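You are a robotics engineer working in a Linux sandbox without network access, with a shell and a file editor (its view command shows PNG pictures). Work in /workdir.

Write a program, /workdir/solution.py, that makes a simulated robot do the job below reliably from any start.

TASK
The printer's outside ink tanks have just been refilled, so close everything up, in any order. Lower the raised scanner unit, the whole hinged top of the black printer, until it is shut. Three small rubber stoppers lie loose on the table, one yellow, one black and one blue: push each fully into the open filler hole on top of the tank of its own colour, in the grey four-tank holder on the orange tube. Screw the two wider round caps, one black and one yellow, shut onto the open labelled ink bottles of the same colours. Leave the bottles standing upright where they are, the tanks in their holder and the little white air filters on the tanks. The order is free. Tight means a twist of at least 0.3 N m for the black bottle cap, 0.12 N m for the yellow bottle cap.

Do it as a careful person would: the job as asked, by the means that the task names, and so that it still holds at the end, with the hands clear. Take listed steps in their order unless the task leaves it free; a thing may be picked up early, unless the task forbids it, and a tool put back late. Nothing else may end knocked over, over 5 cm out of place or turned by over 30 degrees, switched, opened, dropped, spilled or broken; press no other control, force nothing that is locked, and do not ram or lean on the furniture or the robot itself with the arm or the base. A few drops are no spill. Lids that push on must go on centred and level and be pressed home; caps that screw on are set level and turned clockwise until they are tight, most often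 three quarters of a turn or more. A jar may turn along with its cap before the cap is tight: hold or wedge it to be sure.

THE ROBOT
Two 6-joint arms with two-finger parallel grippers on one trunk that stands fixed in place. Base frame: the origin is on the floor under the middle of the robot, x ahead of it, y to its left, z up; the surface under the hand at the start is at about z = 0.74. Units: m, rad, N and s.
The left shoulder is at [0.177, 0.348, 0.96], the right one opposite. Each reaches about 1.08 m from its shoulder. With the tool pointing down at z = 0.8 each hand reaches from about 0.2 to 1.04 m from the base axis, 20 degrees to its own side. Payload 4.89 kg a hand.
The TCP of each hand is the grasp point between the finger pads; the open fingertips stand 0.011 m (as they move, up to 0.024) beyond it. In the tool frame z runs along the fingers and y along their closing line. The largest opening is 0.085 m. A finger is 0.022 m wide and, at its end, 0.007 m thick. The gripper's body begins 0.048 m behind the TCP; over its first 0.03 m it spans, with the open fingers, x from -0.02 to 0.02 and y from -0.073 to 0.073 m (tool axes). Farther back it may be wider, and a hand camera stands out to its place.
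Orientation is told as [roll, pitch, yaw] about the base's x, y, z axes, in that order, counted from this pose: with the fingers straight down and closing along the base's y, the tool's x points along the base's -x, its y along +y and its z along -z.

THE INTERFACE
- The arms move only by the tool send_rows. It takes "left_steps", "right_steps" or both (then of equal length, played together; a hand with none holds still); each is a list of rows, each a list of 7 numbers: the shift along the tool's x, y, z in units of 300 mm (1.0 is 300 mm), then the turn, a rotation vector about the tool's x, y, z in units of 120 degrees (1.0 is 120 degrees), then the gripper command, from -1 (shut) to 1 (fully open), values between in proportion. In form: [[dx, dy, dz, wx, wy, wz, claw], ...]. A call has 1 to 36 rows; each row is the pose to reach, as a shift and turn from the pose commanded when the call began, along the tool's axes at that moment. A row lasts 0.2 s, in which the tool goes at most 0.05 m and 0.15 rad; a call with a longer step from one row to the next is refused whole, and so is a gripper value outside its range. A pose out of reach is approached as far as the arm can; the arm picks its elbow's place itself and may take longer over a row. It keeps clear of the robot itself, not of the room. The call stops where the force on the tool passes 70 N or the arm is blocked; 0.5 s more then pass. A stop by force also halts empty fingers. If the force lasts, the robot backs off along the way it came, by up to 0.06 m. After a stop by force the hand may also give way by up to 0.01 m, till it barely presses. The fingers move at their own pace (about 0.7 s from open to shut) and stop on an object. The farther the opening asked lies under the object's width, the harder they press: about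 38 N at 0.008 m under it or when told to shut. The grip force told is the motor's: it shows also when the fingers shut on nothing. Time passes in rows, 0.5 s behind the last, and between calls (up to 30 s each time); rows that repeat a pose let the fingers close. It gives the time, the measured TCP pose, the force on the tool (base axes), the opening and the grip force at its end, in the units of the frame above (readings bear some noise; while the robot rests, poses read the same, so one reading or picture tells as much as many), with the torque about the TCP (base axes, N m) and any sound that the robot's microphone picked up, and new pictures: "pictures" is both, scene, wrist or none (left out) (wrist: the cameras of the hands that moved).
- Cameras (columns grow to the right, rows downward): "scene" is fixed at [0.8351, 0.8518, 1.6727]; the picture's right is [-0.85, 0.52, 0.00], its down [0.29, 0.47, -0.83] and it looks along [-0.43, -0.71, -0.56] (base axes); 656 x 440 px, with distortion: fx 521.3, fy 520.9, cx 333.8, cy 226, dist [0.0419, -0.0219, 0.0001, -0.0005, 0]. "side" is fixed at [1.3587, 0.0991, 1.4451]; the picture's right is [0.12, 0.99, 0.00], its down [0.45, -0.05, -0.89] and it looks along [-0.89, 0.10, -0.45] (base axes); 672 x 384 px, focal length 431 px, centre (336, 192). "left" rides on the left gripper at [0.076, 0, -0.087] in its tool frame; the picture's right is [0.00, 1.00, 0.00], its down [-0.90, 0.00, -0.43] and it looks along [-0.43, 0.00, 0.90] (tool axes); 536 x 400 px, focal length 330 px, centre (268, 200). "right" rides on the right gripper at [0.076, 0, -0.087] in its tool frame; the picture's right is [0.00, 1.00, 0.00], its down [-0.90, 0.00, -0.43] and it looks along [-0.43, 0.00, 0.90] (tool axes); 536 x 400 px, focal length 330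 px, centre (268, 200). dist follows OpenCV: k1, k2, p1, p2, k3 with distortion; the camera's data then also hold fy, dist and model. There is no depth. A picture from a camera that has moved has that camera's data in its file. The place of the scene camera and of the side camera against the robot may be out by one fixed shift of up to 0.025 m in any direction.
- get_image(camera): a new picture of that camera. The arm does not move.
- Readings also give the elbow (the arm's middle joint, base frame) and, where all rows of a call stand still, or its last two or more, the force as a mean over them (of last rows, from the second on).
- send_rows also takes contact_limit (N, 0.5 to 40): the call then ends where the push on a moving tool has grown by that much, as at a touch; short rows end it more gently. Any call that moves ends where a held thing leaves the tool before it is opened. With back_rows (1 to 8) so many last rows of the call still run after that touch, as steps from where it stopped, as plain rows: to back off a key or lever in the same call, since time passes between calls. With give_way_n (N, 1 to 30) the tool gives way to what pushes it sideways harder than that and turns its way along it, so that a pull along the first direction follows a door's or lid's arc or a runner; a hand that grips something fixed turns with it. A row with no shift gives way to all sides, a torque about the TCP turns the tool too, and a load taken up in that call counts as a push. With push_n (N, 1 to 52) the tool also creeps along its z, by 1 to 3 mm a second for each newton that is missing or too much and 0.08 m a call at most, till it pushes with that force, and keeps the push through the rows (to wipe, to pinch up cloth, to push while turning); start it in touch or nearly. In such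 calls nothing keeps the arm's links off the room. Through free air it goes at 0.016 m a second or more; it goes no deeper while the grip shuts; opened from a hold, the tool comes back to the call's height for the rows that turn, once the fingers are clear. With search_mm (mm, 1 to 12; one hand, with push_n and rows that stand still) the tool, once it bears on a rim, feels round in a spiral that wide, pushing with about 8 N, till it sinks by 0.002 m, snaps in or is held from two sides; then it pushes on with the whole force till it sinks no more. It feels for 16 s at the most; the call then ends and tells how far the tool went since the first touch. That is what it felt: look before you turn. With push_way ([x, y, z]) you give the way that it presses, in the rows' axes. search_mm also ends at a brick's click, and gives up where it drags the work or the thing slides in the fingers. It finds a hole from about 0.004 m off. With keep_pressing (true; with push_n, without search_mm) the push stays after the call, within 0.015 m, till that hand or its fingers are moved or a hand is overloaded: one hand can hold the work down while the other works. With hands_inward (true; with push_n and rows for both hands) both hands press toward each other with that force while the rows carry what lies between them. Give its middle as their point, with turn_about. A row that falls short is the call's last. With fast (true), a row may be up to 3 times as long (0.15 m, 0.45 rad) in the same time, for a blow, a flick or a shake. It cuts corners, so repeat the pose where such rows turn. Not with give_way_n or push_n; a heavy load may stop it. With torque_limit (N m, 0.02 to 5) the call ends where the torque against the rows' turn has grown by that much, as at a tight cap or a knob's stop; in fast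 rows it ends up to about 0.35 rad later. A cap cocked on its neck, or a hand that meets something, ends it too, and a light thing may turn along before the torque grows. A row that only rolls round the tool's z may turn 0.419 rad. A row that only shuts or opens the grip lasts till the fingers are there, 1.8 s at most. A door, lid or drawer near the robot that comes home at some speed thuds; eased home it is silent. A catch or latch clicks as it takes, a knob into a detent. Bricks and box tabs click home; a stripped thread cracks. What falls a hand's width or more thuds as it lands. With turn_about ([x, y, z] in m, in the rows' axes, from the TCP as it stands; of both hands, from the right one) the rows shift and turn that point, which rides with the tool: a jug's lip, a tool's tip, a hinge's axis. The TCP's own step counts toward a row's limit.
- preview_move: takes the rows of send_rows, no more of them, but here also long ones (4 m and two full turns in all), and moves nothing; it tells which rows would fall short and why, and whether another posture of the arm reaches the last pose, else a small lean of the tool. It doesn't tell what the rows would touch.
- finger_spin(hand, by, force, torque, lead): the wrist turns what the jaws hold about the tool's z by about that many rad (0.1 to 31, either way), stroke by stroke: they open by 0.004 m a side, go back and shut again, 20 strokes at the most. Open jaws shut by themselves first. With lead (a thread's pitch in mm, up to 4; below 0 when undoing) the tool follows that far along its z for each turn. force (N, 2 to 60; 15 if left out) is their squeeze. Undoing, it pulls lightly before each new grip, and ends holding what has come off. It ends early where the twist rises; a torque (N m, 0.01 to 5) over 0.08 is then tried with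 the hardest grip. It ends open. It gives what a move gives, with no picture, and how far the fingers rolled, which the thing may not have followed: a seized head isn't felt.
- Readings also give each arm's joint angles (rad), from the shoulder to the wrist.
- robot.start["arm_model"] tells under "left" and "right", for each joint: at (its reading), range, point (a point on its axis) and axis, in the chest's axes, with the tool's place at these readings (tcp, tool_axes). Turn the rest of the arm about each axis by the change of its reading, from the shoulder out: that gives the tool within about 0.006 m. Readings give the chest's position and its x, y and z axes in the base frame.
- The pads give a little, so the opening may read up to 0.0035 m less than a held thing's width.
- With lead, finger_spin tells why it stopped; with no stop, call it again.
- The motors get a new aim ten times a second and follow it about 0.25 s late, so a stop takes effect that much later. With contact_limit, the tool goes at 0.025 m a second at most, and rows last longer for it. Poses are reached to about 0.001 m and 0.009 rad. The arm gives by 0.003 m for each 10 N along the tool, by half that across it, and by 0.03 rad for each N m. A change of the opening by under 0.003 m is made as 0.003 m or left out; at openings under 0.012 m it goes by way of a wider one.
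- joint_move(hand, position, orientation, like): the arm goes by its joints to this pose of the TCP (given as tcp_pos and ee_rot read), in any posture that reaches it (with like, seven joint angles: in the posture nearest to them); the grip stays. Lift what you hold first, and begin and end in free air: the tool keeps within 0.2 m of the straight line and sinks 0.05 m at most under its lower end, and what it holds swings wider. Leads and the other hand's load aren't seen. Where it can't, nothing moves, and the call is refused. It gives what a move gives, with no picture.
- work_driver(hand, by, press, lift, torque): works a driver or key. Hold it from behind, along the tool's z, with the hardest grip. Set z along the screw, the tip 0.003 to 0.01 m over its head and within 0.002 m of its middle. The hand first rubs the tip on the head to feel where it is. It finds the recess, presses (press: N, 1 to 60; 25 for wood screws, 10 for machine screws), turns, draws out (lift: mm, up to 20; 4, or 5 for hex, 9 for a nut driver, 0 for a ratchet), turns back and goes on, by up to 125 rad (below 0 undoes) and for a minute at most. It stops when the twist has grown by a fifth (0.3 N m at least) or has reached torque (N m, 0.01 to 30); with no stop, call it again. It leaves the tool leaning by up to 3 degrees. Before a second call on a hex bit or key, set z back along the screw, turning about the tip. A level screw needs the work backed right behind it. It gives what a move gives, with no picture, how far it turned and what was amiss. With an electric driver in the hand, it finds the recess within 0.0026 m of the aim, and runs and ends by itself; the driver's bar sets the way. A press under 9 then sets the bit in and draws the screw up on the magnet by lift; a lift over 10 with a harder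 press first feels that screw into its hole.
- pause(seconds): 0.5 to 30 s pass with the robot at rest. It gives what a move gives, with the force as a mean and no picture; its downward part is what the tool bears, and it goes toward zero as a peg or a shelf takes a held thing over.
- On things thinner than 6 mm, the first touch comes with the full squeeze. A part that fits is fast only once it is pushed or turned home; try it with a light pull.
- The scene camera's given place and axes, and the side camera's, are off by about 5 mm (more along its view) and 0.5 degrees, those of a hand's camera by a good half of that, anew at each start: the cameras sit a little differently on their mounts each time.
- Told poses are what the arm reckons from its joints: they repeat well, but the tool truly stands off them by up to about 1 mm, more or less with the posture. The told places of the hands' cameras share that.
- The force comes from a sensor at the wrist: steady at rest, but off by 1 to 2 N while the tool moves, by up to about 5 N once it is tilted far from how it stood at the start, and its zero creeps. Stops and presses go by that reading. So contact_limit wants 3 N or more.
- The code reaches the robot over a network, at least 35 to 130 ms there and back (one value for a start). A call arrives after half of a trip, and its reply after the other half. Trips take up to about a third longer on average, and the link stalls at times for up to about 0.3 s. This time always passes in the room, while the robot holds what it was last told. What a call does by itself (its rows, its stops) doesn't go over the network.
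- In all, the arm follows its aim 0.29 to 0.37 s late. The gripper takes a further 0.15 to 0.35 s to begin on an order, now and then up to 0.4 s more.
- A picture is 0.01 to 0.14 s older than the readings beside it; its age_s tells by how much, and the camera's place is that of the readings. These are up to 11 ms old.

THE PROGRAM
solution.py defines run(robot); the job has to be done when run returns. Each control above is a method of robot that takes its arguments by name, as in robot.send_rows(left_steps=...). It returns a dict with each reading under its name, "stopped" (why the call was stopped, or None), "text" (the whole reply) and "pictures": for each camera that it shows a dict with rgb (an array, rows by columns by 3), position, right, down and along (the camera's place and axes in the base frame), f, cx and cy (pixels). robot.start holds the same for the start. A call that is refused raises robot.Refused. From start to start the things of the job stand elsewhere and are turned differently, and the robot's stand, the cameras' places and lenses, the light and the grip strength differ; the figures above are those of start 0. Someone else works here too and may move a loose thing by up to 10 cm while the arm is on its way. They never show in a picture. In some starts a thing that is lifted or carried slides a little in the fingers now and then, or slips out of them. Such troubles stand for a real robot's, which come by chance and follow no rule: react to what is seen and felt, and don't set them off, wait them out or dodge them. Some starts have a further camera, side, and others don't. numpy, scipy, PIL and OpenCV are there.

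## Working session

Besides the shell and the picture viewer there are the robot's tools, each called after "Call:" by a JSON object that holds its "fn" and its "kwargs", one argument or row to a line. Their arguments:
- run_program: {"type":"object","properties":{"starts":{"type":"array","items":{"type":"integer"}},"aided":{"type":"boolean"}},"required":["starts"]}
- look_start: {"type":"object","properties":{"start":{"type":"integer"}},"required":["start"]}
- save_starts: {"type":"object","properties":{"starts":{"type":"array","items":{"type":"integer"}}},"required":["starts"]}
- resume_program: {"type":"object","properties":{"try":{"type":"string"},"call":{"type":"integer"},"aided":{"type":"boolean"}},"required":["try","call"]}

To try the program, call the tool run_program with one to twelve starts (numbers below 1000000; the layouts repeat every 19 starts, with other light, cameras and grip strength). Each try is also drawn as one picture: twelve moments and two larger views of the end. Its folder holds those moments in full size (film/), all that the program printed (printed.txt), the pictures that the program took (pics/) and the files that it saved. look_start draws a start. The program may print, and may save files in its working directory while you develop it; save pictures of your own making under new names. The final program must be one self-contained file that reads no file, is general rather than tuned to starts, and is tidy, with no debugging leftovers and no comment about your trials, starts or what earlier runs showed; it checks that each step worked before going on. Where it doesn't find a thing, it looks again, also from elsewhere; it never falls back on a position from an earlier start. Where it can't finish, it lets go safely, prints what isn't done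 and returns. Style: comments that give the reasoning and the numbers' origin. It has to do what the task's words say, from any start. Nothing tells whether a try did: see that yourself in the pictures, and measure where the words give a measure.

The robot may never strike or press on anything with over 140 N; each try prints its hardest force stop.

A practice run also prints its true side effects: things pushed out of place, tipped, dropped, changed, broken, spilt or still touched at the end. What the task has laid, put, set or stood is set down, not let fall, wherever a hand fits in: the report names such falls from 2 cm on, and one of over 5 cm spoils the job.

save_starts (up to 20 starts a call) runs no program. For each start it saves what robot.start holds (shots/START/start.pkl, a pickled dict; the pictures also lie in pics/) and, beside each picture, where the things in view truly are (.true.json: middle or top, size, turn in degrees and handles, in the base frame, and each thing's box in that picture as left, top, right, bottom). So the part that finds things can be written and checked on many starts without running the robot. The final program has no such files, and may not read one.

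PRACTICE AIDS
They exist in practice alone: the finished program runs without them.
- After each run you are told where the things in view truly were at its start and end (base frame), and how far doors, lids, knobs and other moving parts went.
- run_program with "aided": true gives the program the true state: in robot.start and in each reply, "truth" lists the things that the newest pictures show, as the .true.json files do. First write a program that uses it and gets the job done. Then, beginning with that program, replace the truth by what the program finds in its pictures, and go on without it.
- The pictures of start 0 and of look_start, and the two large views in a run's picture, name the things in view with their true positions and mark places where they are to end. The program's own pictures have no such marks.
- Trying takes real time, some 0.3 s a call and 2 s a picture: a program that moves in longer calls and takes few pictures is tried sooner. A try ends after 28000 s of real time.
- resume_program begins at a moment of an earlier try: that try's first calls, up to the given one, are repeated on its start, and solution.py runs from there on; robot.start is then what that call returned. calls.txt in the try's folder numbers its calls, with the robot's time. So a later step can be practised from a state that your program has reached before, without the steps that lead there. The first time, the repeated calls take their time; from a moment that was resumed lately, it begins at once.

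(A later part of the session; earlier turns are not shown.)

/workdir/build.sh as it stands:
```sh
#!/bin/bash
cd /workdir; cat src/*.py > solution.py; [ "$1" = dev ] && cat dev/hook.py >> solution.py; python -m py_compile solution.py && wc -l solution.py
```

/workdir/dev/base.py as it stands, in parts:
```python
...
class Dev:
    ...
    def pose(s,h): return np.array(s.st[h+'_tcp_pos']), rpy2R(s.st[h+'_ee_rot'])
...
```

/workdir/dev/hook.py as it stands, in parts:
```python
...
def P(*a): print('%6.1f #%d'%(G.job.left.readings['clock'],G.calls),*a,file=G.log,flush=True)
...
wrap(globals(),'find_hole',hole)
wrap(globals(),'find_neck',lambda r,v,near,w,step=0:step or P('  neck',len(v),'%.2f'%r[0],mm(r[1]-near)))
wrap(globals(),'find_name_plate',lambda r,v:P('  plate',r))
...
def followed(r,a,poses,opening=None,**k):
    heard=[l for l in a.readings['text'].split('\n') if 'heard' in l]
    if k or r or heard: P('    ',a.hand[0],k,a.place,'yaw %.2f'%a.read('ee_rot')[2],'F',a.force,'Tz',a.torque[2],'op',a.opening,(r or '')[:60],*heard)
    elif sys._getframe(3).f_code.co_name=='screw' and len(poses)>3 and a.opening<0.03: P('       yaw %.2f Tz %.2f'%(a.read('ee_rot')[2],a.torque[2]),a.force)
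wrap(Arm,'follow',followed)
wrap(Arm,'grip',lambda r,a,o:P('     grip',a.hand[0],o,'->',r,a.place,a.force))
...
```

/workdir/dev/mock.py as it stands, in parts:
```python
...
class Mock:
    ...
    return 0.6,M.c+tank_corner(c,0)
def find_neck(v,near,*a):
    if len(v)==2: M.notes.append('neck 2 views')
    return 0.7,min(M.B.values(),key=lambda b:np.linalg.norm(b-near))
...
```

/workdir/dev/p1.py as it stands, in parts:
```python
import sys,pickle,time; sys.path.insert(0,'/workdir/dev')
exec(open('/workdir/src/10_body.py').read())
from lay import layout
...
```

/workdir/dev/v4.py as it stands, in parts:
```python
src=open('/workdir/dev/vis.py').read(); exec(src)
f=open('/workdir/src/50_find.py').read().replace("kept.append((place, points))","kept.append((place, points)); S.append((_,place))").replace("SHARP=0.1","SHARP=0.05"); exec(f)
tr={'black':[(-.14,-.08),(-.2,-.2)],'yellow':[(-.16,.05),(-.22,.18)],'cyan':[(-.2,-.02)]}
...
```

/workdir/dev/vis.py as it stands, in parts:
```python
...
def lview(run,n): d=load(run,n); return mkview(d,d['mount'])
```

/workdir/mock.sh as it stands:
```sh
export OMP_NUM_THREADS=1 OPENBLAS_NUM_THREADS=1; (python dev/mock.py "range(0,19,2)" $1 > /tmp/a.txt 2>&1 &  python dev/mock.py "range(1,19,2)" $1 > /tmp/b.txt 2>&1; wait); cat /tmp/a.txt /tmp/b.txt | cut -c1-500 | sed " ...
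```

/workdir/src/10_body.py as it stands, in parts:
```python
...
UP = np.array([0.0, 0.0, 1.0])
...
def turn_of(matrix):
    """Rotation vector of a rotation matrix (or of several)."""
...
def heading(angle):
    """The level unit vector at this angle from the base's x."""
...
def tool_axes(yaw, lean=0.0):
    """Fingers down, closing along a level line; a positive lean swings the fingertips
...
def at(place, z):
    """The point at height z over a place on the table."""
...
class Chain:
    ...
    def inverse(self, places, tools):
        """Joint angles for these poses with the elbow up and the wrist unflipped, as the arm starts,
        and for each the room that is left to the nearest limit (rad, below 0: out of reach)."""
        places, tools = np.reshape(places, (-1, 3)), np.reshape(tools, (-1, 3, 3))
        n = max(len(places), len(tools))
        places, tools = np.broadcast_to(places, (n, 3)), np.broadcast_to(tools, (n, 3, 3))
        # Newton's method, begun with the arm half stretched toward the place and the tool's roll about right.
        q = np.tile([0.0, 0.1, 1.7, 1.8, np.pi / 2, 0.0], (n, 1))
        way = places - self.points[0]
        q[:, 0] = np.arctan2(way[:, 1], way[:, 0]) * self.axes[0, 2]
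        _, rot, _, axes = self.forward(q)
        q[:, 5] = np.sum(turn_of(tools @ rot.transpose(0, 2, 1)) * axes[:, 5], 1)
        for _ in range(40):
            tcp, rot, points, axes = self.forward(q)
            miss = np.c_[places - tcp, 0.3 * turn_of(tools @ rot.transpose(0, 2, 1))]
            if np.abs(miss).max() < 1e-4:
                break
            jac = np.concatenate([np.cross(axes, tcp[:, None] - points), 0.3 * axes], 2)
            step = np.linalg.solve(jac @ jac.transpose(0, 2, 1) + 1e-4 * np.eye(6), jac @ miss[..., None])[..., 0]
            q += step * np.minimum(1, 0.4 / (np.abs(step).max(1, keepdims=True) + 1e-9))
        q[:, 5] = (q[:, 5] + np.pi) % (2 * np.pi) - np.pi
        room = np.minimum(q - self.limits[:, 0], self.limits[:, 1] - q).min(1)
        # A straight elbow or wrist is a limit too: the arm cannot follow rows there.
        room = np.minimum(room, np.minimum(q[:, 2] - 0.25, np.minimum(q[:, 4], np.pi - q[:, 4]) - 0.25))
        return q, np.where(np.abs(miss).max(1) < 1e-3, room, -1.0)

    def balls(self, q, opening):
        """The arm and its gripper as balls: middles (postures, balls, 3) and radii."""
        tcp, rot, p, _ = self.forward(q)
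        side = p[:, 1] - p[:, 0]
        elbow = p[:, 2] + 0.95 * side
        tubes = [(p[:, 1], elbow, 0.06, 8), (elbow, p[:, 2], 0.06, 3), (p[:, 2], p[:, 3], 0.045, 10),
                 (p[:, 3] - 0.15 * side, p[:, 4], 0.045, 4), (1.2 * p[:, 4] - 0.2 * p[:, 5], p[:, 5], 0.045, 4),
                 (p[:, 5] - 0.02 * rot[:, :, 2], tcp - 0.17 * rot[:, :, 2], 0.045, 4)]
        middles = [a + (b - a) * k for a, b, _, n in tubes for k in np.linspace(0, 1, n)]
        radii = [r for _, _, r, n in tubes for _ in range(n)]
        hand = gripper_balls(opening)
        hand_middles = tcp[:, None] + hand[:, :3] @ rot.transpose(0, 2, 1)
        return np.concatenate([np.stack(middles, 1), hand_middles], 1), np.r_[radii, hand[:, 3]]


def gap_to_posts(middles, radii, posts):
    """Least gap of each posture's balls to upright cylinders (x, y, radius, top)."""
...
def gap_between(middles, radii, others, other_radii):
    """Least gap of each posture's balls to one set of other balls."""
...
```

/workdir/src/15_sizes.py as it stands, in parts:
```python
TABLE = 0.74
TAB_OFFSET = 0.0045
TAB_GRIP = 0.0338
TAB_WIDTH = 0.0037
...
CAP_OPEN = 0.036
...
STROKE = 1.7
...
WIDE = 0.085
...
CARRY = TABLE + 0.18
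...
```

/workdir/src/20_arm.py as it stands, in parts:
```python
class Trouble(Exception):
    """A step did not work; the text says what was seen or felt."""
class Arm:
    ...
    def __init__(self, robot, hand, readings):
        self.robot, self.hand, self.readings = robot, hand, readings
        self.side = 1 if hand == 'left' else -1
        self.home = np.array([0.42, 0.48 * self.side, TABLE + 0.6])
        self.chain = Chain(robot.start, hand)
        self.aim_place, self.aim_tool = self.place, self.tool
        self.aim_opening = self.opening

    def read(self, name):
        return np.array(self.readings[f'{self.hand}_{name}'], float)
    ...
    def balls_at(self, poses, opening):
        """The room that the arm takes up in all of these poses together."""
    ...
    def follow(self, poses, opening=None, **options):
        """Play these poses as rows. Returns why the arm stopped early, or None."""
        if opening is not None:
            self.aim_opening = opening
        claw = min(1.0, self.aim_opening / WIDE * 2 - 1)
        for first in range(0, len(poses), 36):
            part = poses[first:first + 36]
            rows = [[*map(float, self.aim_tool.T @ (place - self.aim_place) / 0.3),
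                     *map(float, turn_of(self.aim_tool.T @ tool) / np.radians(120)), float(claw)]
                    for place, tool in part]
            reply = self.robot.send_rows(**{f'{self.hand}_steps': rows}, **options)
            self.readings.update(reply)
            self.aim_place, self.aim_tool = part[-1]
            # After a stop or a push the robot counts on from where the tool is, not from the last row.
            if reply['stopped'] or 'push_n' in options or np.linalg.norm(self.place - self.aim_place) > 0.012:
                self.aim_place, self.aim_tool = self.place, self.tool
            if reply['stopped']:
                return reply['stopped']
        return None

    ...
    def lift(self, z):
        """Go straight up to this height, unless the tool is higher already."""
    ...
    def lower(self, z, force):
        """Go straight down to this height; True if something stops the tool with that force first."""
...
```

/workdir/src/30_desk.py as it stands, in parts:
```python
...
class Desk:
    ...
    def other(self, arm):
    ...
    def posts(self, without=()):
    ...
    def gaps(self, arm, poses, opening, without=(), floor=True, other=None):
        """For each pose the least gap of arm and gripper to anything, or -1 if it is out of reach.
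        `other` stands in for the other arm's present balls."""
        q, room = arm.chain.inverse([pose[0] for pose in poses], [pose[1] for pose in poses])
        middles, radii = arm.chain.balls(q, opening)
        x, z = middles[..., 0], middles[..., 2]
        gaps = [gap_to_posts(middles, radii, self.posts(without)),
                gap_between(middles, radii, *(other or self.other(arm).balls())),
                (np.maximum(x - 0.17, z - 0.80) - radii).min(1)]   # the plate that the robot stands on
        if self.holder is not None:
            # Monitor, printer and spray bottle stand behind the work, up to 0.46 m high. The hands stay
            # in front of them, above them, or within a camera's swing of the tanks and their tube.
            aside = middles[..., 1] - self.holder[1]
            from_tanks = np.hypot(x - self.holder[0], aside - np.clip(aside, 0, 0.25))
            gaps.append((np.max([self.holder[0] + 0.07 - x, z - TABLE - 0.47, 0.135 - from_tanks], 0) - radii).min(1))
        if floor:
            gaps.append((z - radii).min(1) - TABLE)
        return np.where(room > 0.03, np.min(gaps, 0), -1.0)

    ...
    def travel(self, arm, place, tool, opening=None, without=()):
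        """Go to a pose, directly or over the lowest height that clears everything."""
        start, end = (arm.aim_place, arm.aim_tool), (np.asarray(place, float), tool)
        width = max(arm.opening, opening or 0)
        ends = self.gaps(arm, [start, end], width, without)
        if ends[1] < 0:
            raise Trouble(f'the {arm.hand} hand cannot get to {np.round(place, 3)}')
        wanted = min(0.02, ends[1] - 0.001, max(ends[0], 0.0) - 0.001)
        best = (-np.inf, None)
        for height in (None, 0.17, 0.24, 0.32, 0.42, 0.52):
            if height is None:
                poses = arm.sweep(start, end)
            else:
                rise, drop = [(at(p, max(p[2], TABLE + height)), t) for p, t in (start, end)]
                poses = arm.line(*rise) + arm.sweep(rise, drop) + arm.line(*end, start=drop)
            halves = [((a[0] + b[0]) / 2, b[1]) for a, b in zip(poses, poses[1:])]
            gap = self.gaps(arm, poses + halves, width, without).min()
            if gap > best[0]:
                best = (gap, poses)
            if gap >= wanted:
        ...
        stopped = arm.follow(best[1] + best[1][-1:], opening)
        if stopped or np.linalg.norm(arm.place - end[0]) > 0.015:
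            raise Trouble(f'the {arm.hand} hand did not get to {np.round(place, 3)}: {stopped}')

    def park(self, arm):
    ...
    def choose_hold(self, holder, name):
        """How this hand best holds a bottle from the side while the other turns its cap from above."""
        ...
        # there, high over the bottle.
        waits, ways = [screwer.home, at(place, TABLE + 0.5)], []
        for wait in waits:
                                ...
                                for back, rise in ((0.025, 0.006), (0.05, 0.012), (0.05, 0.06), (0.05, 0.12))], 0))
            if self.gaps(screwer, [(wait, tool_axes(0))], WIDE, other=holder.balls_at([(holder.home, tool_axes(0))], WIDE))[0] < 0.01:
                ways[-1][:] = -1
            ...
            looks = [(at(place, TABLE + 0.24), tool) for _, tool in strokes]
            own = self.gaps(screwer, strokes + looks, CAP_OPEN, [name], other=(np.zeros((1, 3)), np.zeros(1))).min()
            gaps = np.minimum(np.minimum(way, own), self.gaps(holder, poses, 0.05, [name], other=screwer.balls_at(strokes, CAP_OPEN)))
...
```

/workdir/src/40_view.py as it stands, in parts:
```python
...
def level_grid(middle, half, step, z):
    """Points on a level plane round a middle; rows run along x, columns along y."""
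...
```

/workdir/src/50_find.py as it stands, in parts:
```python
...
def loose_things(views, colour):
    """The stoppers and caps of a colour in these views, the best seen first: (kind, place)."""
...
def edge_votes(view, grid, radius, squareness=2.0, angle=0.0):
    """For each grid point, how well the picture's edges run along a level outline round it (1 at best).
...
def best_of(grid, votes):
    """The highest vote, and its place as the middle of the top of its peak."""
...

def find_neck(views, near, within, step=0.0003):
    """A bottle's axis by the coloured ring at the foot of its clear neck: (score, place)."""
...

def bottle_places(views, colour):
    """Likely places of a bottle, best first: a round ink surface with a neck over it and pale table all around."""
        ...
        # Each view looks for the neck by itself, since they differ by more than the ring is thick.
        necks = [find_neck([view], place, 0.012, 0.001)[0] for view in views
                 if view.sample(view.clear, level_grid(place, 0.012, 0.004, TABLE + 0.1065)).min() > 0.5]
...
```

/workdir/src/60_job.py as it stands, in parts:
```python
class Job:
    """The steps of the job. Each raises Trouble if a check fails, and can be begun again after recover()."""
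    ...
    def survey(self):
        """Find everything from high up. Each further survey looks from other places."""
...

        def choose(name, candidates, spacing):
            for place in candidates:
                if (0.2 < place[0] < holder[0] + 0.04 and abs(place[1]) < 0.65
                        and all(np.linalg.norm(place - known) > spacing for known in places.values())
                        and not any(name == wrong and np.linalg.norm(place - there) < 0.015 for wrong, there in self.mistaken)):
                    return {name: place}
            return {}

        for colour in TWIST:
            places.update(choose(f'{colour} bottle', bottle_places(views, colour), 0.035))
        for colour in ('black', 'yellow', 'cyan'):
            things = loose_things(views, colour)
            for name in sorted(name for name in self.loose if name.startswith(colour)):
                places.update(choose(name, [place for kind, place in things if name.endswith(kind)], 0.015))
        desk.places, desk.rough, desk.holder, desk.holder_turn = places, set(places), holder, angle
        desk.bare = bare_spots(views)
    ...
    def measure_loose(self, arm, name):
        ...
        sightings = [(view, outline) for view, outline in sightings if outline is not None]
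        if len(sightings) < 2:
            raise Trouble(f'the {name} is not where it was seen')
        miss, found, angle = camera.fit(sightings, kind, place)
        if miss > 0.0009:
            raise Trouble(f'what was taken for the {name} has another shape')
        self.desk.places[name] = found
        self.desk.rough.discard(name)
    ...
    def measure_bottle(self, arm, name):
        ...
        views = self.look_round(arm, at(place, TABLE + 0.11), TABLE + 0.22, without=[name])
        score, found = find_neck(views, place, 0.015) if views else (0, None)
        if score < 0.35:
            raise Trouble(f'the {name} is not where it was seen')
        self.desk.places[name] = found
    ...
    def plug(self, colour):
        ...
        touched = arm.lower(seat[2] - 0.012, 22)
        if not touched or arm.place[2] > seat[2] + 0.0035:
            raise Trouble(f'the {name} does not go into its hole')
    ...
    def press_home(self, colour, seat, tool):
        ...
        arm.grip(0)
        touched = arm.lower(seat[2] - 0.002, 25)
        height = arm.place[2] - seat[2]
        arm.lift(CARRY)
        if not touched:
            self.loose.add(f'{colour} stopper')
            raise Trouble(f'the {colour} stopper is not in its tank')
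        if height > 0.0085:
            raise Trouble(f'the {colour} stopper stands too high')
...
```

```bash
cd /workdir && python - <<'E'
p='src/10_body.py'; s=open(p).read()
s=s.replace('''        # A straight elbow or wrist is a limit too: the arm cannot follow rows there.
        room = np.minimum(room, np.minimum(q[:, 2] - 0.25, np.minimum(q[:, 4], np.pi - q[:, 4]) - 0.25))
''','''        # A straight elbow or wrist is a limit too, as the arm cannot follow rows there, and so is a
        # wrist folded so far that the camera nears the forearm.
        room = np.min([room, q[:, 2] - 0.25, q[:, 4] - 0.25, 2.58 - q[:, 4]], 0)
''')
s=s.replace('''        """The arm and its gripper as balls: middles (postures, balls, 3) and radii."""''','''        """The arm and its gripper as balls: middles (postures, balls, 3) and radii. The first 8 are the
        upper arm; from the 22nd on they are wrist and gripper."""''')
open(p,'w').write(s)

p='src/30_desk.py'; s=open(p).read()
old=s[s.index("        gaps = [gap_to_posts(middles, radii, self.posts(without)),"):s.index("        if self.holder is not None:")]
new='''        others, other_radii = other or self.other(arm).balls()
        # The robot keeps its links (the balls over 4 cm) some 5 cm apart by itself, and falls short of closer poses.
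        gaps = [gap_to_posts(middles, radii, self.posts(without)),
                gap_between(middles, radii + 0.025 * (radii > 0.04), others, other_radii + 0.025 * (other_radii > 0.04)),
                (np.maximum(x - 0.18, z - 0.81) - radii).min(1)]   # the plate that the robot stands on
        folded = (np.linalg.norm(middles[:, 21:, None] - middles[:, None, :8], axis=3) - radii[21:, None] - radii[:8]).min((1, 2))
        room[folded < 0.045] = -1
        for posture in arm.refused:
            room[np.abs(q - posture).max(1) < 0.1] = -1
'''
s=s.replace(old,new)
s=s.replace('''        if stopped or np.linalg.norm(arm.place - end[0]) > 0.015:
''','''        if stopped or np.linalg.norm(arm.place - end[0]) > 0.015:
            arm.refused.append(arm.chain.inverse(*end)[0][0])
''')
open(p,'w').write(s)

p='src/20_arm.py'; s=open(p).read()
s=s.replace("        self.aim_opening = self.opening\n","        self.aim_opening = self.opening\n        self.refused = []   # postures that it was sent to and did not reach; further plans avoid them\n")
s=s.replace('''        for first in range(0, len(poses), 36):
            part = poses[first:first + 36]
''','''        while poses:
            # A call has 36 rows at most, and stays under a half turn, where a rotation vector flips.
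            part = list(itertools.takewhile(lambda pose: np.linalg.norm(turn_of(self.aim_tool.T @ pose[1])) < 2.7, poses[:36]))
            poses = poses[len(part):]
''')
open(p,'w').write(s)

p='src/15_sizes.py'; s=open(p).read()
s=s.replace("TAB_GRIP = 0.0338","TAB_GRIP = 0.0357")
open(p,'w').write(s)

p='src/50_find.py'; s=open(p).read()
old=s[s.index("def find_neck"):s.index("def bottle_places")]
new='''def find_neck(views, near, within, step=0.0003, capped=False):
    """A bottle's axis by the coloured ring at the foot of its clear neck, and by its cap's top if that
    is on: (score, place)."""
    outlines = ((0.4, 0.1065, 0.0118), (0.6, 0.128, 0.012)) if capped else ((0.7, 0.1065, 0.0118), (0.3, 0.1065, 0.009))
    votes = sum(weight * edge_votes(view, level_grid(near, within, step, TABLE + height), radius)
                for view in views for weight, height, radius in outlines)
    return best_of(level_grid(near, within, step, 0), votes / len(views))


'''
s=s.replace(old,new)
s=s.replace("necks = [find_neck([view], place, 0.012, 0.001)[0] for view in views","necks = [max(find_neck([view], place, 0.012, 0.001, capped)[0] for capped in (False, True)) for view in views")
open(p,'w').write(s)

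p='src/60_job.py'; s=open(p).read()
old=s[s.index("        def choose(name, candidates, spacing):"):s.index("        desk.places, desk.rough, desk.holder")]
new='''        def choose(name, candidates, spacing):
            fitting = [place for place in candidates if 0.2 < place[0] < holder[0] + 0.04 and abs(place[1]) < 0.65
                       and all(np.linalg.norm(place - known) > spacing for known in places.values())]
            if fitting:
                places[name] = min(fitting, key=lambda place: sum(name == wrong and np.linalg.norm(place - there) < 0.015
                                                                  for wrong, there in self.mistaken) // 2)

        # Black comes last, since the shadow of another thing may pass for it.
        for colour in ('yellow', 'black'):
            choose(f'{colour} bottle', bottle_places(views, colour), 0.035)
        for colour in ('cyan', 'yellow', 'black'):
            things = loose_things(views, colour)
            for name in sorted(name for name in self.loose if name.startswith(colour)):
                choose(name, [place for kind, place in things if name.endswith(kind)], 0.015)
'''
s=s.replace(old,new)
s=s.replace('''        if len(sightings) < 2:
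            raise Trouble(f'the {name} is not where it was seen')
''','''        if len(sightings) < 2:
            self.mistaken += [(name, place)] * 2
            raise Trouble(f'the {name} is not where it was seen')
''')
s=s.replace('''        if miss > 0.0009:
            raise Trouble(f'what was taken''','''        if miss > 0.0009:
            self.mistaken.append((name, place))
            raise Trouble(f'what was taken''')
s=s.replace('''        score, found = find_neck(views, place, 0.015) if views else (0, None)
        if score < 0.35:
''','''        capped = name.replace('bottle', 'cap') not in self.loose
        score, found = find_neck(views, place, 0.015, capped=capped) if views else (0, None)
        if score < 0.35:
            self.mistaken.append((name, place))
''')
s=s.replace("if not touched or arm.place[2] > seat[2] + 0.0035:","if not touched or arm.place[2] > seat[2] + 0.002:")
s=s.replace('''        touched = arm.lower(seat[2] - 0.002, 25)
        height = arm.place[2] - seat[2]
        arm.lift(CARRY)
        if not touched:
''','''        arm.lower(seat[2] - 0.004, 25)
        height = arm.place[2] - seat[2]
        arm.lift(CARRY)
        if height < 0:
''').replace("if height > 0.0085:","if height > 0.0065:")
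open(p,'w').write(s)
p='dev/mock.py'; s=open(p).read()
s=s.replace("def find_neck(v,near,*a):","def find_neck(v,near,*a,**k):")
open(p,'w').write(s)
p='dev/hook.py'; s=open(p).read()
s=s.replace("lambda r,v,near,w,step=0:step or","lambda r,v,near,w,step=0,capped=0:step or")
s=s.replace("    if k or r or heard: P(","    for l in a.readings['text'].split('\\n'):\n        if 'out of reach' in l: P('   SHORT',l)\n    if k or r or heard: P(")
open(p,'w').write(s)
E
bash mock.sh | grep -v "ok \[\]"; cat > /tmp/t.py <<'E'
exec(open('/workdir/dev/vis.py').read())
V=[lview('017_start0',n) for n in (255,257,259)]
for cp in (False,True): print(find_neck(V,np.array([0.431,0.138]),0.015,capped=cp))
E
python /tmp/t.py
```

```text
2: t 400 pics 59 cpu 3 ok ['aside yellow stopper']
4: t 393 pics 56 cpu 3 ok ['aside black cap']
6: t 412 pics 59 cpu 3 ok ['aside cyan stopper']
8: t 456 pics 73 cpu 4 ok ['aside black stopper', 'aside yellow stopper', 'aside yellow cap']
16: t 389 pics 59 cpu 3 ok ['aside yellow stopper']
18: t 401 pics 56 cpu 4 ok ['aside black cap']
1: t 401 pics 56 cpu 4 ok ['aside black cap']
3: t 390 pics 70 cpu 7 ['the yellow cap: there is no room to hold the yellow bottle', 'Not done: the yellow cap'] []
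13: t 391 pics 59 cpu 3 ok ['aside yellow stopper']
17: t 389 pics 56 cpu 3 ok ['aside yellow cap']
(np.float64(0.34304735508468504), array([0.4307, 0.1394]))
(np.float64(0.6736334623764471), array([0.4306, 0.1395]))
```

```bash
cd /workdir && cat > dev/why2.py <<'E'
src=open('/workdir/dev/mock.py').read().split("if __name__")[0]; exec(src)
for k in range(19):
    M=Mock(k); J=Job(M); J.survey(); D=J.desk; D.rough=set(eval(sys.argv[1])) if len(sys.argv)>1 else set()
    for n in ('black','yellow','cyan'): del D.places[n+' stopper']
    print('%2d'%k,end=' ')
    for col in ('black','yellow'):
        del D.places[col+' cap']
        for a in J.arms:
            b=D.choose_hold(a,col+' bottle'); z=b.tool[:,2]
            print('|',col[0],a.hand[0],'%3.0f %3.0f az%4.0f m%3.0f w%d'%(max(b[0]*1e3,-99),max(b[1]*1e3,-99),np.degrees(np.arctan2(z[1],z[0])),np.degrees(b.yaw-STROKE/2),b.wait[2]<1.3),end=' ')
    print(M.B['black bottle'].round(2),M.B['yellow bottle'].round(2),M.c.round(2))
E
python dev/why2.py
```

```text
 0 | b l  11  10 az   0 m  0 w1 | b r   9  11 az  80 m  0 w0 | y l   9  11 az -80 m  0 w0 | y r  11  10 az   0 m  0 w0 [ 0.44 -0.18] [0.43 0.14] [ 0.53 -0.03]
 1 | b l   2  11 az -80 m  0 w0 | b r -99 -99 az  60 m  0 w0 | y l   8  11 az -80 m 30 w0 | y r   6  11 az  70 m  0 w0 [ 0.36 -0.48] [0.38 0.33] [ 0.53 -0.08]
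 2 | b l   8  11 az -60 m  0 w0 | b r -99 -99 az  50 m  0 w0 | y l  10  11 az -70 m  0 w0 | y r  10  11 az  70 m  0 w0 [ 0.44 -0.45] [0.43 0.03] [ 0.58 -0.08]
 3 | b l  -3   1 az -60 m  0 w0 | b r  10  11 az  70 m-30 w0 | y l  -6  -3 az -80 m 30 w0 | y r  -2   4 az  70 m  0 w0 [ 0.4  -0.35] [0.36 0.35] [ 0.48 -0.03]
 4 | b l  10  11 az -50 m  0 w0 | b r -99 -99 az  50 m  0 w0 | y l   9  11 az -80 m  0 w0 | y r  11  10 az   0 m  0 w0 [ 0.45 -0.42] [0.42 0.11] [ 0.48 -0.03]
 5 | b l   6  11 az -70 m  0 w0 | b r   8  11 az  80 m-30 w0 | y l   8  11 az -80 m 30 w0 | y r   4  11 az  80 m  0 w0 [ 0.39 -0.3 ] [0.36 0.29] [0.58 0.02]
 6 | b l  12  11 az -20 m  0 w1 | b r -99 -99 az -40 m  0 w0 | y l   7  11 az -90 m  0 w0 | y r   5  11 az 100 m  0 w0 [ 0.56 -0.38] [ 0.33 -0.05] [ 0.58 -0.08]
 7 | b l  11  11 az -50 m  0 w0 | b r  12  11 az  60 m-30 w0 | y l  12  11 az -60 m  0 w0 | y r  12  11 az  50 m  0 w0 [ 0.46 -0.35] [0.52 0.23] [0.63 0.02]
 8 | b l   8  11 az -70 m  0 w0 | b r   7  11 az  90 m  0 w0 | y l   9   8 az  10 m  0 w0 | y r  10  11 az  70 m  0 w0 [ 0.39 -0.2 ] [0.41 0.06] [0.53 0.07]
 9 | b l   8  11 az -60 m  0 w0 | b r -99 -99 az  60 m  0 w0 | y l  12  11 az -40 m  0 w0 | y r  12  11 az  30 m  0 w0 [ 0.43 -0.4 ] [0.54 0.1 ] [ 0.58 -0.08]
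10 | b l  12  11 az -50 m  0 w0 | b r  10  11 az  70 m  0 w0 | y l   7  11 az -90 m  0 w0 | y r   5  11 az  80 m  0 w0 [ 0.48 -0.27] [0.36 0.24] [ 0.53 -0.03]
11 | b l  12  11 az -50 m  0 w0 | b r  10  11 az  70 m  0 w0 | y l  12  11 az -60 m 30 w0 | y r   8  11 az  60 m  0 w0 [ 0.48 -0.26] [0.43 0.36] [ 0.58 -0.03]
12 | b l   5  11 az -70 m  0 w0 | b r -99 -99 az  60 m  0 w0 | y l -99 -99 az  50 m  0 w0 | y r  12  11 az  20 m  0 w1 [ 0.4  -0.41] [0.56 0.34] [ 0.63 -0.08]
13 | b l  11  11 az -50 m  0 w0 | b r  10  11 az  70 m-30 w0 | y l  12  11 az -60 m  0 w0 | y r  12  11 az  60 m  0 w0 [ 0.46 -0.31] [ 0.48 -0.06] [ 0.58 -0.08]
14 | b l   7  11 az -60 m  0 w0 | b r -99 -99 az  40 m  0 w0 | y l  10  11 az -70 m  0 w0 | y r  12  11 az  50 m  0 w0 [ 0.44 -0.5 ] [0.47 0.19] [ 0.58 -0.08]
15 | b l  12  11 az -30 m  0 w0 | b r -99 -99 az -50 m  0 w0 | y l  12  11 az -50 m  0 w0 | y r  12  11 az  40 m  0 w0 [ 0.54 -0.34] [0.51 0.07] [ 0.58 -0.08]
16 | b l  12  11 az -30 m  0 w0 | b r  12  11 az  60 m  0 w0 | y l  12  11 az -50 m  0 w0 | y r  12  11 az  50 m  0 w0 [ 0.52 -0.3 ] [0.49 0.02] [ 0.63 -0.08]
17 | b l   5  11 az -80 m  0 w0 | b r   8  11 az  80 m-30 w0 | y l   5  11 az-100 m  0 w0 | y r  -0   7 az  90 m  0 w0 [ 0.4  -0.26] [0.3  0.14] [0.53 0.02]
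18 | b l   7  11 az -70 m  0 w0 | b r   8  11 az  80 m-30 w0 | y l   4  11 az-100 m 60 w0 | y r  -2   7 az  90 m  0 w0 [ 0.38 -0.25] [0.31 0.22] [ 0.48 -0.08]
```

```bash
cd /workdir && cat > dev/why3.py <<'E'
src=open('/workdir/dev/mock.py').read().split("if __name__")[0]; exec(src)
k=int(sys.argv[1]); col=sys.argv[2]
M=Mock(k); J=Job(M); J.survey(); D=J.desk; D.rough=set(); D.places={n:p for n,p in D.places.items() if 'tank' in n or 'bottle' in n}
b=M.B[col+' bottle']
for a in J.arms:
  s=D.other(a); print(a.hand,'screwer own',[D.gaps(s,[(at(b,z),tool_axes(np.radians(m)+k*0.85)) for k in (-1,0,1) for z in (0.8765,0.98)],0.036,[col+' bottle'],other=(np.zeros((1,3)),np.zeros(1))).min().round(3) for m in (-60,-30,0,30,60)])
  for az in range(-130,131,10):
    t=tool_axes(np.radians(az),1.02); out=[]
    for back,rise in ((0,0),(0.05,0.012),(0.05,0.12)):
        p=at(b,0.802)-0.006*t[:,2]-back*heading(np.radians(az))+rise*UP
        q,room=a.chain.inverse(p,t); m,r=a.chain.balls(q,0.07); m=m[0]
        if room[0]<-0.2: break
        fold=(np.linalg.norm(m[21:,None]-m[None,:8],axis=2)-r[21:,None]-r[:8]).min()
        o=s.balls_at([(at(b,0.8765) if back==0 else s.home,tool_axes(0))],0.036)
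        out.append('room %.2f q5 %.2f fold %.3f plate %.3f other %.3f'%(room[0],q[0,4],fold,(np.maximum(m[:,0]-0.17,m[:,2]-0.8)-r).min(),gap_between(m[None],r+0.025*(r>0.04),o[0],o[1]+0.025*(o[1]>0.04))[0]))
    if len(out)==3: print('  ',az,' | '.join(out))
E
python dev/why3.py 3 yellow
```

```text
left screwer own [np.float64(0.071), np.float64(0.071), np.float64(0.071), np.float64(0.071), np.float64(0.071)]
   -130 room 0.10 q5 1.27 fold 0.195 plate 0.100 other -0.018 | room 0.08 q5 1.30 fold 0.221 plate 0.100 other 0.431 | room 0.08 q5 1.30 fold 0.185 plate 0.100 other 0.431
   -120 room 0.16 q5 1.19 fold 0.179 plate 0.100 other -0.015 | room 0.13 q5 1.23 fold 0.202 plate 0.100 other 0.438 | room 0.13 q5 1.23 fold 0.163 plate 0.100 other 0.438
   -110 room 0.21 q5 1.12 fold 0.161 plate 0.100 other -0.011 | room 0.17 q5 1.17 fold 0.181 plate 0.100 other 0.448 | room 0.17 q5 1.17 fold 0.141 plate 0.100 other 0.444
   -100 room 0.27 q5 1.05 fold 0.143 plate 0.100 other -0.007 | room 0.22 q5 1.11 fold 0.155 plate 0.100 other 0.458 | room 0.22 q5 1.11 fold 0.118 plate 0.100 other 0.433
   -90 room 0.33 q5 0.98 fold 0.113 plate 0.100 other -0.003 | room 0.26 q5 1.06 fold 0.129 plate 0.100 other 0.471 | room 0.26 q5 1.06 fold 0.092 plate 0.100 other 0.409
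   -80 room 0.22 q5 0.92 fold 0.079 plate 0.100 other -0.006 | room 0.29 q5 1.02 fold 0.100 plate 0.099 other 0.485 | room 0.30 q5 1.02 fold 0.060 plate 0.100 other 0.376
   -70 room 0.11 q5 0.87 fold 0.043 plate 0.085 other -0.013 | room 0.18 q5 0.98 fold 0.068 plate 0.076 other 0.496 | room 0.32 q5 0.98 fold 0.029 plate 0.099 other 0.333
   -60 room -0.00 q5 0.83 fold -0.001 plate 0.069 other -0.020 | room 0.05 q5 0.97 fold 0.023 plate 0.056 other 0.470 | room 0.24 q5 0.97 fold -0.007 plate 0.082 other 0.282
   -50 room -0.12 q5 0.80 fold -0.045 plate 0.049 other -0.022 | room -0.07 q5 1.01 fold -0.033 plate 0.044 other 0.388 | room 0.17 q5 1.01 fold -0.032 plate 0.082 other 0.212
   30 room -0.12 q5 2.24 fold 0.023 plate 0.008 other -0.123 | room -0.01 q5 2.41 fold -0.003 plate 0.005 other 0.277 | room -0.07 q5 2.41 fold -0.042 plate 0.082 other 0.354
   40 room 0.09 q5 2.43 fold 0.027 plate 0.026 other -0.114 | room 0.04 q5 2.54 fold 0.005 plate 0.022 other 0.255 | room 0.04 q5 2.54 fold -0.001 plate 0.082 other 0.370
   50 room 0.03 q5 2.55 fold 0.032 plate 0.041 other -0.092 | room -0.01 q5 2.59 fold 0.029 plate 0.044 other 0.276 | room -0.01 q5 2.59 fold 0.049 plate 0.082 other 0.345
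   60 room -0.01 q5 2.59 fold 0.049 plate 0.052 other -0.058 | room 0.00 q5 2.58 fold 0.072 plate 0.056 other 0.299 | room 0.00 q5 2.58 fold 0.098 plate 0.082 other 0.312
   70 room 0.00 q5 2.58 fold 0.081 plate 0.063 other -0.061 | room 0.05 q5 2.53 fold 0.113 plate 0.076 other 0.298 | room 0.05 q5 2.53 fold 0.144 plate 0.099 other 0.288
   80 room 0.05 q5 2.53 fold 0.115 plate 0.083 other -0.080 | room 0.11 q5 2.47 fold 0.152 plate 0.089 other 0.286 | room 0.11 q5 2.47 fold 0.179 plate 0.100 other 0.279
   90 room 0.12 q5 2.46 fold 0.149 plate 0.100 other -0.103 | room 0.18 q5 2.40 fold 0.183 plate 0.100 other 0.290 | room 0.18 q5 2.40 fold 0.208 plate 0.100 other 0.286
   100 room 0.20 q5 2.38 fold 0.175 plate 0.100 other -0.118 | room 0.26 q5 2.32 fold 0.208 plate 0.100 other 0.308 | room 0.26 q5 2.32 fold 0.230 plate 0.100 other 0.307
   110 room 0.28 q5 2.30 fold 0.199 plate 0.100 other -0.105 | room 0.34 q5 2.24 fold 0.227 plate 0.100 other 0.320 | room 0.34 q5 2.24 fold 0.246 plate 0.100 other 0.337
   120 room 0.37 q5 2.21 fold 0.214 plate 0.100 other -0.083 | room 0.33 q5 2.16 fold 0.241 plate 0.100 other 0.332 | room 0.33 q5 2.16 fold 0.257 plate 0.100 other 0.338
   130 room 0.30 q5 2.12 fold 0.227 plate 0.100 other -0.072 | room 0.26 q5 2.07 fold 0.251 plate 0.100 other 0.347 | room 0.26 q5 2.07 fold 0.261 plate 0.100 other 0.344
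right screwer own [np.float64(0.09), np.float64(0.09), np.float64(0.09), np.float64(0.09), np.float64(0.09)]
   -30 room 0.03 q5 2.55 fold 0.268 plate 0.035 other -0.076 | room 0.06 q5 2.52 fold 0.272 plate 0.005 other -0.064 | room -0.16 q5 2.52 fold 0.277 plate 0.082 other -0.050
   -20 room -0.01 q5 2.59 fold 0.265 plate 0.034 other -0.119 | room 0.00 q5 2.58 fold 0.266 plate -0.008 other -0.120 | room 0.00 q5 2.58 fold 0.267 plate 0.082 other -0.098
   -10 room -0.00 q5 2.58 fold 0.266 plate 0.034 other -0.115 | room -0.01 q5 2.59 fold 0.265 plate -0.015 other -0.129 | room -0.01 q5 2.59 fold 0.265 plate 0.082 other -0.127
   0 room 0.05 q5 2.53 fold 0.269 plate 0.033 other -0.077 | room 0.03 q5 2.55 fold 0.268 plate -0.017 other -0.092 | room 0.03 q5 2.55 fold 0.266 plate 0.082 other -0.127
   10 room 0.15 q5 2.43 fold 0.272 plate 0.025 other -0.049 | room 0.12 q5 2.46 fold 0.272 plate -0.015 other -0.091 | room 0.12 q5 2.46 fold 0.269 plate 0.082 other -0.121
   20 room 0.29 q5 2.29 fold 0.275 plate 0.011 other -0.027 | room 0.25 q5 2.33 fold 0.276 plate -0.008 other -0.085 | room 0.25 q5 2.33 fold 0.272 plate 0.082 other -0.102
   30 room 0.45 q5 2.13 fold 0.277 plate 0.003 other -0.004 | room 0.41 q5 2.17 fold 0.278 plate 0.005 other -0.064 | room 0.41 q5 2.17 fold 0.273 plate 0.082 other -0.076
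   40 room 0.63 q5 1.95 fold 0.278 plate -0.002 other 0.014 | room 0.60 q5 1.98 fold 0.275 plate 0.011 other -0.034 | room 0.60 q5 1.98 fold 0.269 plate 0.082 other -0.043
   50 room 0.82 q5 1.76 fold 0.279 plate -0.004 other 0.010 | room 0.80 q5 1.78 fold 0.272 plate 0.008 other -0.002 | room 0.80 q5 1.78 fold 0.264 plate 0.082 other -0.008
   60 room 0.95 q5 1.56 fold 0.278 plate -0.002 other 0.007 | room 1.02 q5 1.56 fold 0.267 plate 0.007 other 0.030 | room 1.02 q5 1.56 fold 0.258 plate 0.082 other 0.023
   70 room 0.96 q5 1.36 fold 0.277 plate 0.030 other 0.007 | room 1.04 q5 1.34 fold 0.265 plate 0.011 other 0.060 | room 1.03 q5 1.34 fold 0.257 plate 0.099 other 0.043
   80 room 0.92 q5 1.17 fold 0.277 plate 0.063 other 0.007 | room 0.88 q5 1.13 fold 0.266 plate 0.051 other 0.087 | room 0.88 q5 1.13 fold 0.258 plate 0.100 other 0.064
   90 room 0.74 q5 0.99 fold 0.278 plate 0.095 other 0.007 | room 0.69 q5 0.94 fold 0.269 plate 0.091 other 0.109 | room 0.69 q5 0.94 fold 0.262 plate 0.100 other 0.083
   100 room 0.58 q5 0.83 fold 0.278 plate 0.100 other 0.007 | room 0.53 q5 0.78 fold 0.272 plate 0.100 other 0.129 | room 0.53 q5 0.78 fold 0.267 plate 0.100 other 0.099
   110 room 0.45 q5 0.70 fold 0.275 plate 0.100 other 0.007 | room 0.41 q5 0.66 fold 0.273 plate 0.100 other 0.145 | room 0.41 q5 0.66 fold 0.269 plate 0.100 other 0.115
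   120 room 0.35 q5 0.60 fold 0.271 plate 0.100 other 0.007 | room 0.33 q5 0.58 fold 0.270 plate 0.100 other 0.160 | room 0.33 q5 0.58 fold 0.268 plate 0.100 other 0.129
   130 room 0.31 q5 0.56 fold 0.267 plate 0.100 other 0.010 | room 0.30 q5 0.55 fold 0.266 plate 0.100 other 0.174 | room 0.30 q5 0.55 fold 0.265 plate 0.100 other 0.138
```

```bash
cd /workdir && python - <<'E'
p='src/30_desk.py'; s=open(p).read()
old=s[s.index("        # The robot keeps its links"):s.index("        for posture in arm.refused:")]
new='''        gaps = [gap_to_posts(middles, radii, self.posts(without)), gap_between(middles, radii, others, other_radii)]
        # The robot keeps clear of itself with margins of its own, and falls short of poses inside them:
        # about 5 cm from link to link (the balls over 4 cm), and 1 cm to the plate that it stands on.
        links, other_links = radii > 0.04, other_radii > 0.04
        room[gap_between(middles[:, links], radii[links], others[other_links], other_radii[other_links]) < 0.05] = -1
        room[(np.linalg.norm(middles[:, 21:, None] - middles[:, None, :8], axis=3) - radii[21:, None] - radii[:8]).min((1, 2)) < 0.045] = -1
        room[(np.maximum(x - 0.17, z - 0.80) - radii).min(1) < 0.01] = -1
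'''
s=s.replace(old,new)
s=s.replace("own = self.gaps(screwer, strokes + looks, CAP_OPEN, [name], other=(np.zeros((1, 3)), np.zeros(1))).min()","own = self.gaps(screwer, strokes + looks, CAP_OPEN, [name], other=parked).min()")
s=s.replace("        waits, ways = [screwer.home","        parked = holder.balls_at([(holder.home, tool_axes(0))], WIDE)\n        waits, ways = [screwer.home")
s=s.replace("other=holder.balls_at([(holder.home, tool_axes(0))], WIDE))[0] < 0.01","other=parked)[0] < 0.01")
open(p,'w').write(s)
E
python dev/why2.py; bash mock.sh | grep -v "ok \[\]"
```

```text
 0 | b l  12  10 az   0 m  0 w0 | b r   9  11 az  80 m  0 w0 | y l   9   8 az  10 m  0 w0 | y r  12  10 az   0 m  0 w0 [ 0.44 -0.18] [0.43 0.14] [ 0.53 -0.03]
 1 | b l   2  11 az -80 m  0 w0 | b r -99 -99 az  60 m  0 w0 | y l   9  11 az -80 m  0 w0 | y r   6  11 az  70 m  0 w0 [ 0.36 -0.48] [0.38 0.33] [ 0.53 -0.08]
 2 | b l  10  11 az -50 m  0 w1 | b r -99 -99 az  50 m  0 w0 | y l  10  11 az -70 m  0 w0 | y r  12  10 az   0 m  0 w0 [ 0.44 -0.45] [0.43 0.03] [ 0.58 -0.08]
 3 | b l  -1   2 az -60 m  0 w0 | b r  10  11 az  70 m  0 w0 | y l -99 -99 az -80 m  0 w0 | y r   5  11 az  70 m  0 w0 [ 0.4  -0.35] [0.36 0.35] [ 0.48 -0.03]
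 4 | b l  10  11 az -50 m  0 w0 | b r -99 -99 az -50 m  0 w0 | y l   9   8 az  10 m  0 w0 | y r  12  10 az   0 m  0 w0 [ 0.45 -0.42] [0.42 0.11] [ 0.48 -0.03]
 5 | b l   6  11 az -70 m  0 w0 | b r   9  11 az  80 m  0 w0 | y l   9  11 az -80 m  0 w0 | y r   6  11 az  70 m  0 w0 [ 0.39 -0.3 ] [0.36 0.29] [0.58 0.02]
 6 | b l  12  11 az -10 m  0 w1 | b r -99 -99 az -20 m  0 w0 | y l   7  11 az -90 m  0 w0 | y r   5  11 az 100 m  0 w0 [ 0.56 -0.38] [ 0.33 -0.05] [ 0.58 -0.08]
 7 | b l  11  11 az -50 m  0 w0 | b r  12  11 az  60 m  0 w0 | y l  12  11 az -60 m  0 w0 | y r  12  11 az  30 m  0 w0 [ 0.46 -0.35] [0.52 0.23] [0.63 0.02]
 8 | b l  12  10 az   0 m  0 w1 | b r   7  11 az  90 m  0 w0 | y l   9   8 az  10 m  0 w0 | y r  12  10 az   0 m  0 w0 [ 0.39 -0.2 ] [0.41 0.06] [0.53 0.07]
 9 | b l   8  11 az -60 m  0 w0 | b r -99 -99 az  60 m  0 w0 | y l  12  11 az -30 m  0 w0 | y r  12  11 az  30 m  0 w0 [ 0.43 -0.4 ] [0.54 0.1 ] [ 0.58 -0.08]
10 | b l  12  11 az -50 m  0 w0 | b r  10  11 az  70 m  0 w0 | y l   7  11 az -90 m  0 w0 | y r   7  11 az  70 m  0 w0 [ 0.48 -0.27] [0.36 0.24] [ 0.53 -0.03]
11 | b l  12  11 az -40 m  0 w0 | b r  11  10 az -30 m-30 w0 | y l  12  11 az -60 m  0 w0 | y r   8  11 az  60 m  0 w0 [ 0.48 -0.26] [0.43 0.36] [ 0.58 -0.03]
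12 | b l   8  11 az -60 m  0 w0 | b r -99 -99 az  60 m  0 w0 | y l -99 -99 az  30 m  0 w0 | y r  12  11 az  10 m  0 w1 [ 0.4  -0.41] [0.56 0.34] [ 0.63 -0.08]
13 | b l  11  11 az -50 m  0 w0 | b r  10  11 az  70 m  0 w0 | y l  12  11 az -60 m  0 w0 | y r  12  11 az  60 m  0 w0 [ 0.46 -0.31] [ 0.48 -0.06] [ 0.58 -0.08]
14 | b l   7  11 az -60 m  0 w0 | b r -99 -99 az  40 m  0 w0 | y l  11  10 az  30 m 30 w0 | y r  12  11 az  50 m  0 w0 [ 0.44 -0.5 ] [0.47 0.19] [ 0.58 -0.08]
15 | b l  12  11 az -20 m  0 w0 | b r -99 -99 az -20 m  0 w0 | y l  12  11 az -40 m  0 w0 | y r  12  11 az  40 m  0 w0 [ 0.54 -0.34] [0.51 0.07] [ 0.58 -0.08]
16 | b l  12  11 az -30 m  0 w0 | b r  12  11 az  60 m  0 w0 | y l  12  11 az -50 m  0 w0 | y r  12  11 az  50 m  0 w0 [ 0.52 -0.3 ] [0.49 0.02] [ 0.63 -0.08]
17 | b l   9   8 az -10 m  0 w1 | b r   9  11 az  80 m  0 w0 | y l   5  11 az-100 m  0 w0 | y r   1   8 az  90 m  0 w0 [ 0.4  -0.26] [0.3  0.14] [0.53 0.02]
18 | b l   7  11 az -70 m  0 w0 | b r   9  11 az  80 m  0 w0 | y l   5  11 az-100 m  0 w0 | y r  -2   7 az  90 m  0 w0 [ 0.38 -0.25] [0.31 0.22] [ 0.48 -0.08]
2: t 398 pics 59 cpu 3 ok ['aside yellow stopper']
4: t 395 pics 56 cpu 3 ok ['aside black cap']
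6: t 412 pics 59 cpu 3 ok ['aside cyan stopper']
8: t 465 pics 73 cpu 4 ok ['aside black stopper', 'aside yellow stopper', 'aside yellow cap']
16: t 389 pics 59 cpu 3 ok ['aside yellow stopper']
18: t 392 pics 56 cpu 4 ok ['aside black cap']
1: t 400 pics 56 cpu 4 ok ['aside black cap']
13: t 392 pics 59 cpu 3 ok ['aside yellow stopper']
17: t 389 pics 56 cpu 3 ok ['aside yellow cap']
```

```bash
cd /workdir && ./build.sh dev && cat > lg.sh <<'E'
#!/bin/bash
# condensed log
for r in "$@"; do echo "== $r"; grep -v "survey\|(true) ink tube\|(true) scanner\|grip . 0.0" runs/$r*/log.txt | sed 's/stopped in row \([0-9]*\) (.* hand): the \(force\|torque\).\{0,40\}/STOP\1/; s/contact_limit/cl/; s/torque_limit/tl/; s/  */ /g' | cut -c1-170; done
E
chmod +x lg.sh
```

```text
1284 solution.py
```

Call:
{"fn": "run_program", "kwargs": {
  "starts": [19,22],
  "aided": true
}}

```text
start 19: the program ran to its end; ended at 542 s after 341 calls; force stops 0; side effects: none; picture: runs/021_start19/film.png
truly, at the start (base frame, m): scanner unit middle [0.954, 0.239, 0.987], turned to 31.3 degrees (shut 0.0, open 50.0); cyan tank stopper middle [0.33, -0.05, 0.748], turned -90.0 degrees; cyan ink tank middle [0.552, -0.052, 0.782], turned -90.0 degrees; yellow tank stopper middle [0.37, 0.02, 0.748], turned -90.0 degrees; yellow ink tank middle [0.508, -0.008, 0.782], turned -90.0 degrees; black tank stopper middle [0.39, -0.11, 0.748], turned -90.0 degrees; black ink tank middle [0.507, -0.052, 0.782], turned -90.0 degrees; black ink bottle middle [0.435, -0.183, 0.801], turned -84.0 degrees; yellow ink bottle middle [0.431, 0.138, 0.801], turned -127.0 degrees; air filter middle [0.519, -0.042, 0.83], turned -90.0 degrees
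truly, at the end (base frame, m): scanner unit middle [0.919, 0.239, 0.91], turned to 0.3 degrees (shut 0.0, open 50.0); cyan tank stopper middle [0.552, -0.053, 0.825], turned -95.0 degrees; cyan ink tank middle [0.552, -0.053, 0.782], turned -90.0 degrees; yellow tank stopper middle [0.509, -0.009, 0.825], turned -95.0 degrees; yellow ink tank middle [0.509, -0.009, 0.782], turned -90.0 degrees; black tank stopper middle [0.509, -0.052, 0.825], turned -86.0 degrees; black ink tank middle [0.509, -0.052, 0.782], turned -90.0 degrees; black ink bottle middle [0.436, -0.184, 0.801], turned -93.0 degrees; yellow ink bottle middle [0.431, 0.138, 0.801], turned -127.0 degrees; spray bottle trigger middle [0.555, 0.587, 0.965], turned to -0.0 degrees (shut 0.0, open 20.0)
truly, parts that move: scanner unit turns from 0 (shut) to 50 (open) degrees: 31.3 at the start, 0.1 to 31.3 on the way, 0.3 at the end; spray bottle trigger turns from 0 (shut) to 20 (open) degrees: -0 at the start, -0 to -0 on the way, -0 at the end; computer power button slides from 0 (shut) to 2 (open) mm: -0 at the start, -0 to -0 on the way, -0 at the end; document lid turns from 0 (shut) to 100 (open) degrees: -0 at the start, -0 to -0 on the way, -0 at the end; minus key slides from 0 (shut) to 1 (open) mm: -0 at the start, -0 to -0 on the way, -0 at the end; copy key slides from 0 (shut) to 1 (open) mm: -0 at the start, -0 to -0 on the way, -0 at the end; plus key slides from 0 (shut) to 1 (open) mm: -0 at the start, -0 to -0 on the way, -0 at the end; test key slides from 0 (shut) to 1 (open) mm: -0 at the start, -0 to -0 on the way, -0 at the end
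the yellow cap: the yellow cap does not go on its bottle
the yellow cap: the yellow cap does not go on its bottle
the yellow cap: the yellow cap does not go on its bottle
the yellow cap: the yellow cap does not go on its bottle
Not done: the yellow cap

start 22: the program ran to its end; ended at 471 s after 294 calls; force stops 0; side effects: none; picture: runs/021_start22/film.png
truly, at the start (base frame, m): scanner unit middle [0.904, 0.239, 0.987], turned to 31.3 degrees (shut 0.0, open 50.0); cyan tank stopper middle [0.28, -0.05, 0.748], turned -90.0 degrees; cyan ink tank middle [0.502, -0.052, 0.782], turned -90.0 degrees; yellow tank stopper middle [0.32, 0.02, 0.748], turned -90.0 degrees; yellow ink tank middle [0.458, -0.008, 0.782], turned -90.0 degrees; black tank stopper middle [0.34, -0.11, 0.748], turned -90.0 degrees; black ink tank middle [0.458, -0.052, 0.782], turned -90.0 degrees; black ink bottle middle [0.399, -0.35, 0.801], turned 66.0 degrees; yellow ink bottle middle [0.359, 0.352, 0.801], turned -133.0 degrees
truly, at the end (base frame, m): scanner unit middle [0.869, 0.239, 0.91], turned to 0.1 degrees (shut 0.0, open 50.0); cyan tank stopper middle [0.502, -0.052, 0.825], turned -95.0 degrees; cyan ink tank middle [0.502, -0.052, 0.782], turned -90.0 degrees; yellow tank stopper middle [0.459, -0.009, 0.825], turned -96.0 degrees; yellow ink tank middle [0.459, -0.009, 0.782], turned -90.0 degrees; black tank stopper middle [0.457, -0.051, 0.825], turned -86.0 degrees; black ink tank middle [0.457, -0.051, 0.782], turned -90.0 degrees; black ink bottle middle [0.398, -0.351, 0.801], turned 58.0 degrees; yellow ink bottle middle [0.359, 0.351, 0.801], turned -134.0 degrees; spray bottle trigger middle [0.505, 0.587, 0.965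], turned to -0.0 degrees (shut 0.0, open 20.0)
truly, parts that move: scanner unit turns from 0 (shut) to 50 (open) degrees: 31.3 at the start, 0.1 to 31.3 on the way, 0.1 at the end; spray bottle trigger turns from 0 (shut) to 20 (open) degrees: -0 at the start, -0 to -0 on the way, -0 at the end; computer power button slides from 0 (shut) to 2 (open) mm: -0 at the start, -0 to -0 on the way, -0 at the end; document lid turns from 0 (shut) to 100 (open) degrees: -0 at the start, -0 to -0 on the way, -0 at the end; minus key slides from 0 (shut) to 1 (open) mm: -0 at the start, -0 to -0 on the way, -0 at the end; copy key slides from 0 (shut) to 1 (open) mm: -0 at the start, -0 to -0 on the way, -0 at the end; plus key slides from 0 (shut) to 1 (open) mm: -0 at the start, -0 to -0 on the way, -0 at the end; test key slides from 0 (shut) to 1 (open) mm: -0 at the start, -0 to -0 on the way, -0 at the end
the black cap: the left hand did not get to [ 0.28  -0.23   0.855]: None
the yellow cap: the yellow cap is not where it was seen
All done.
```

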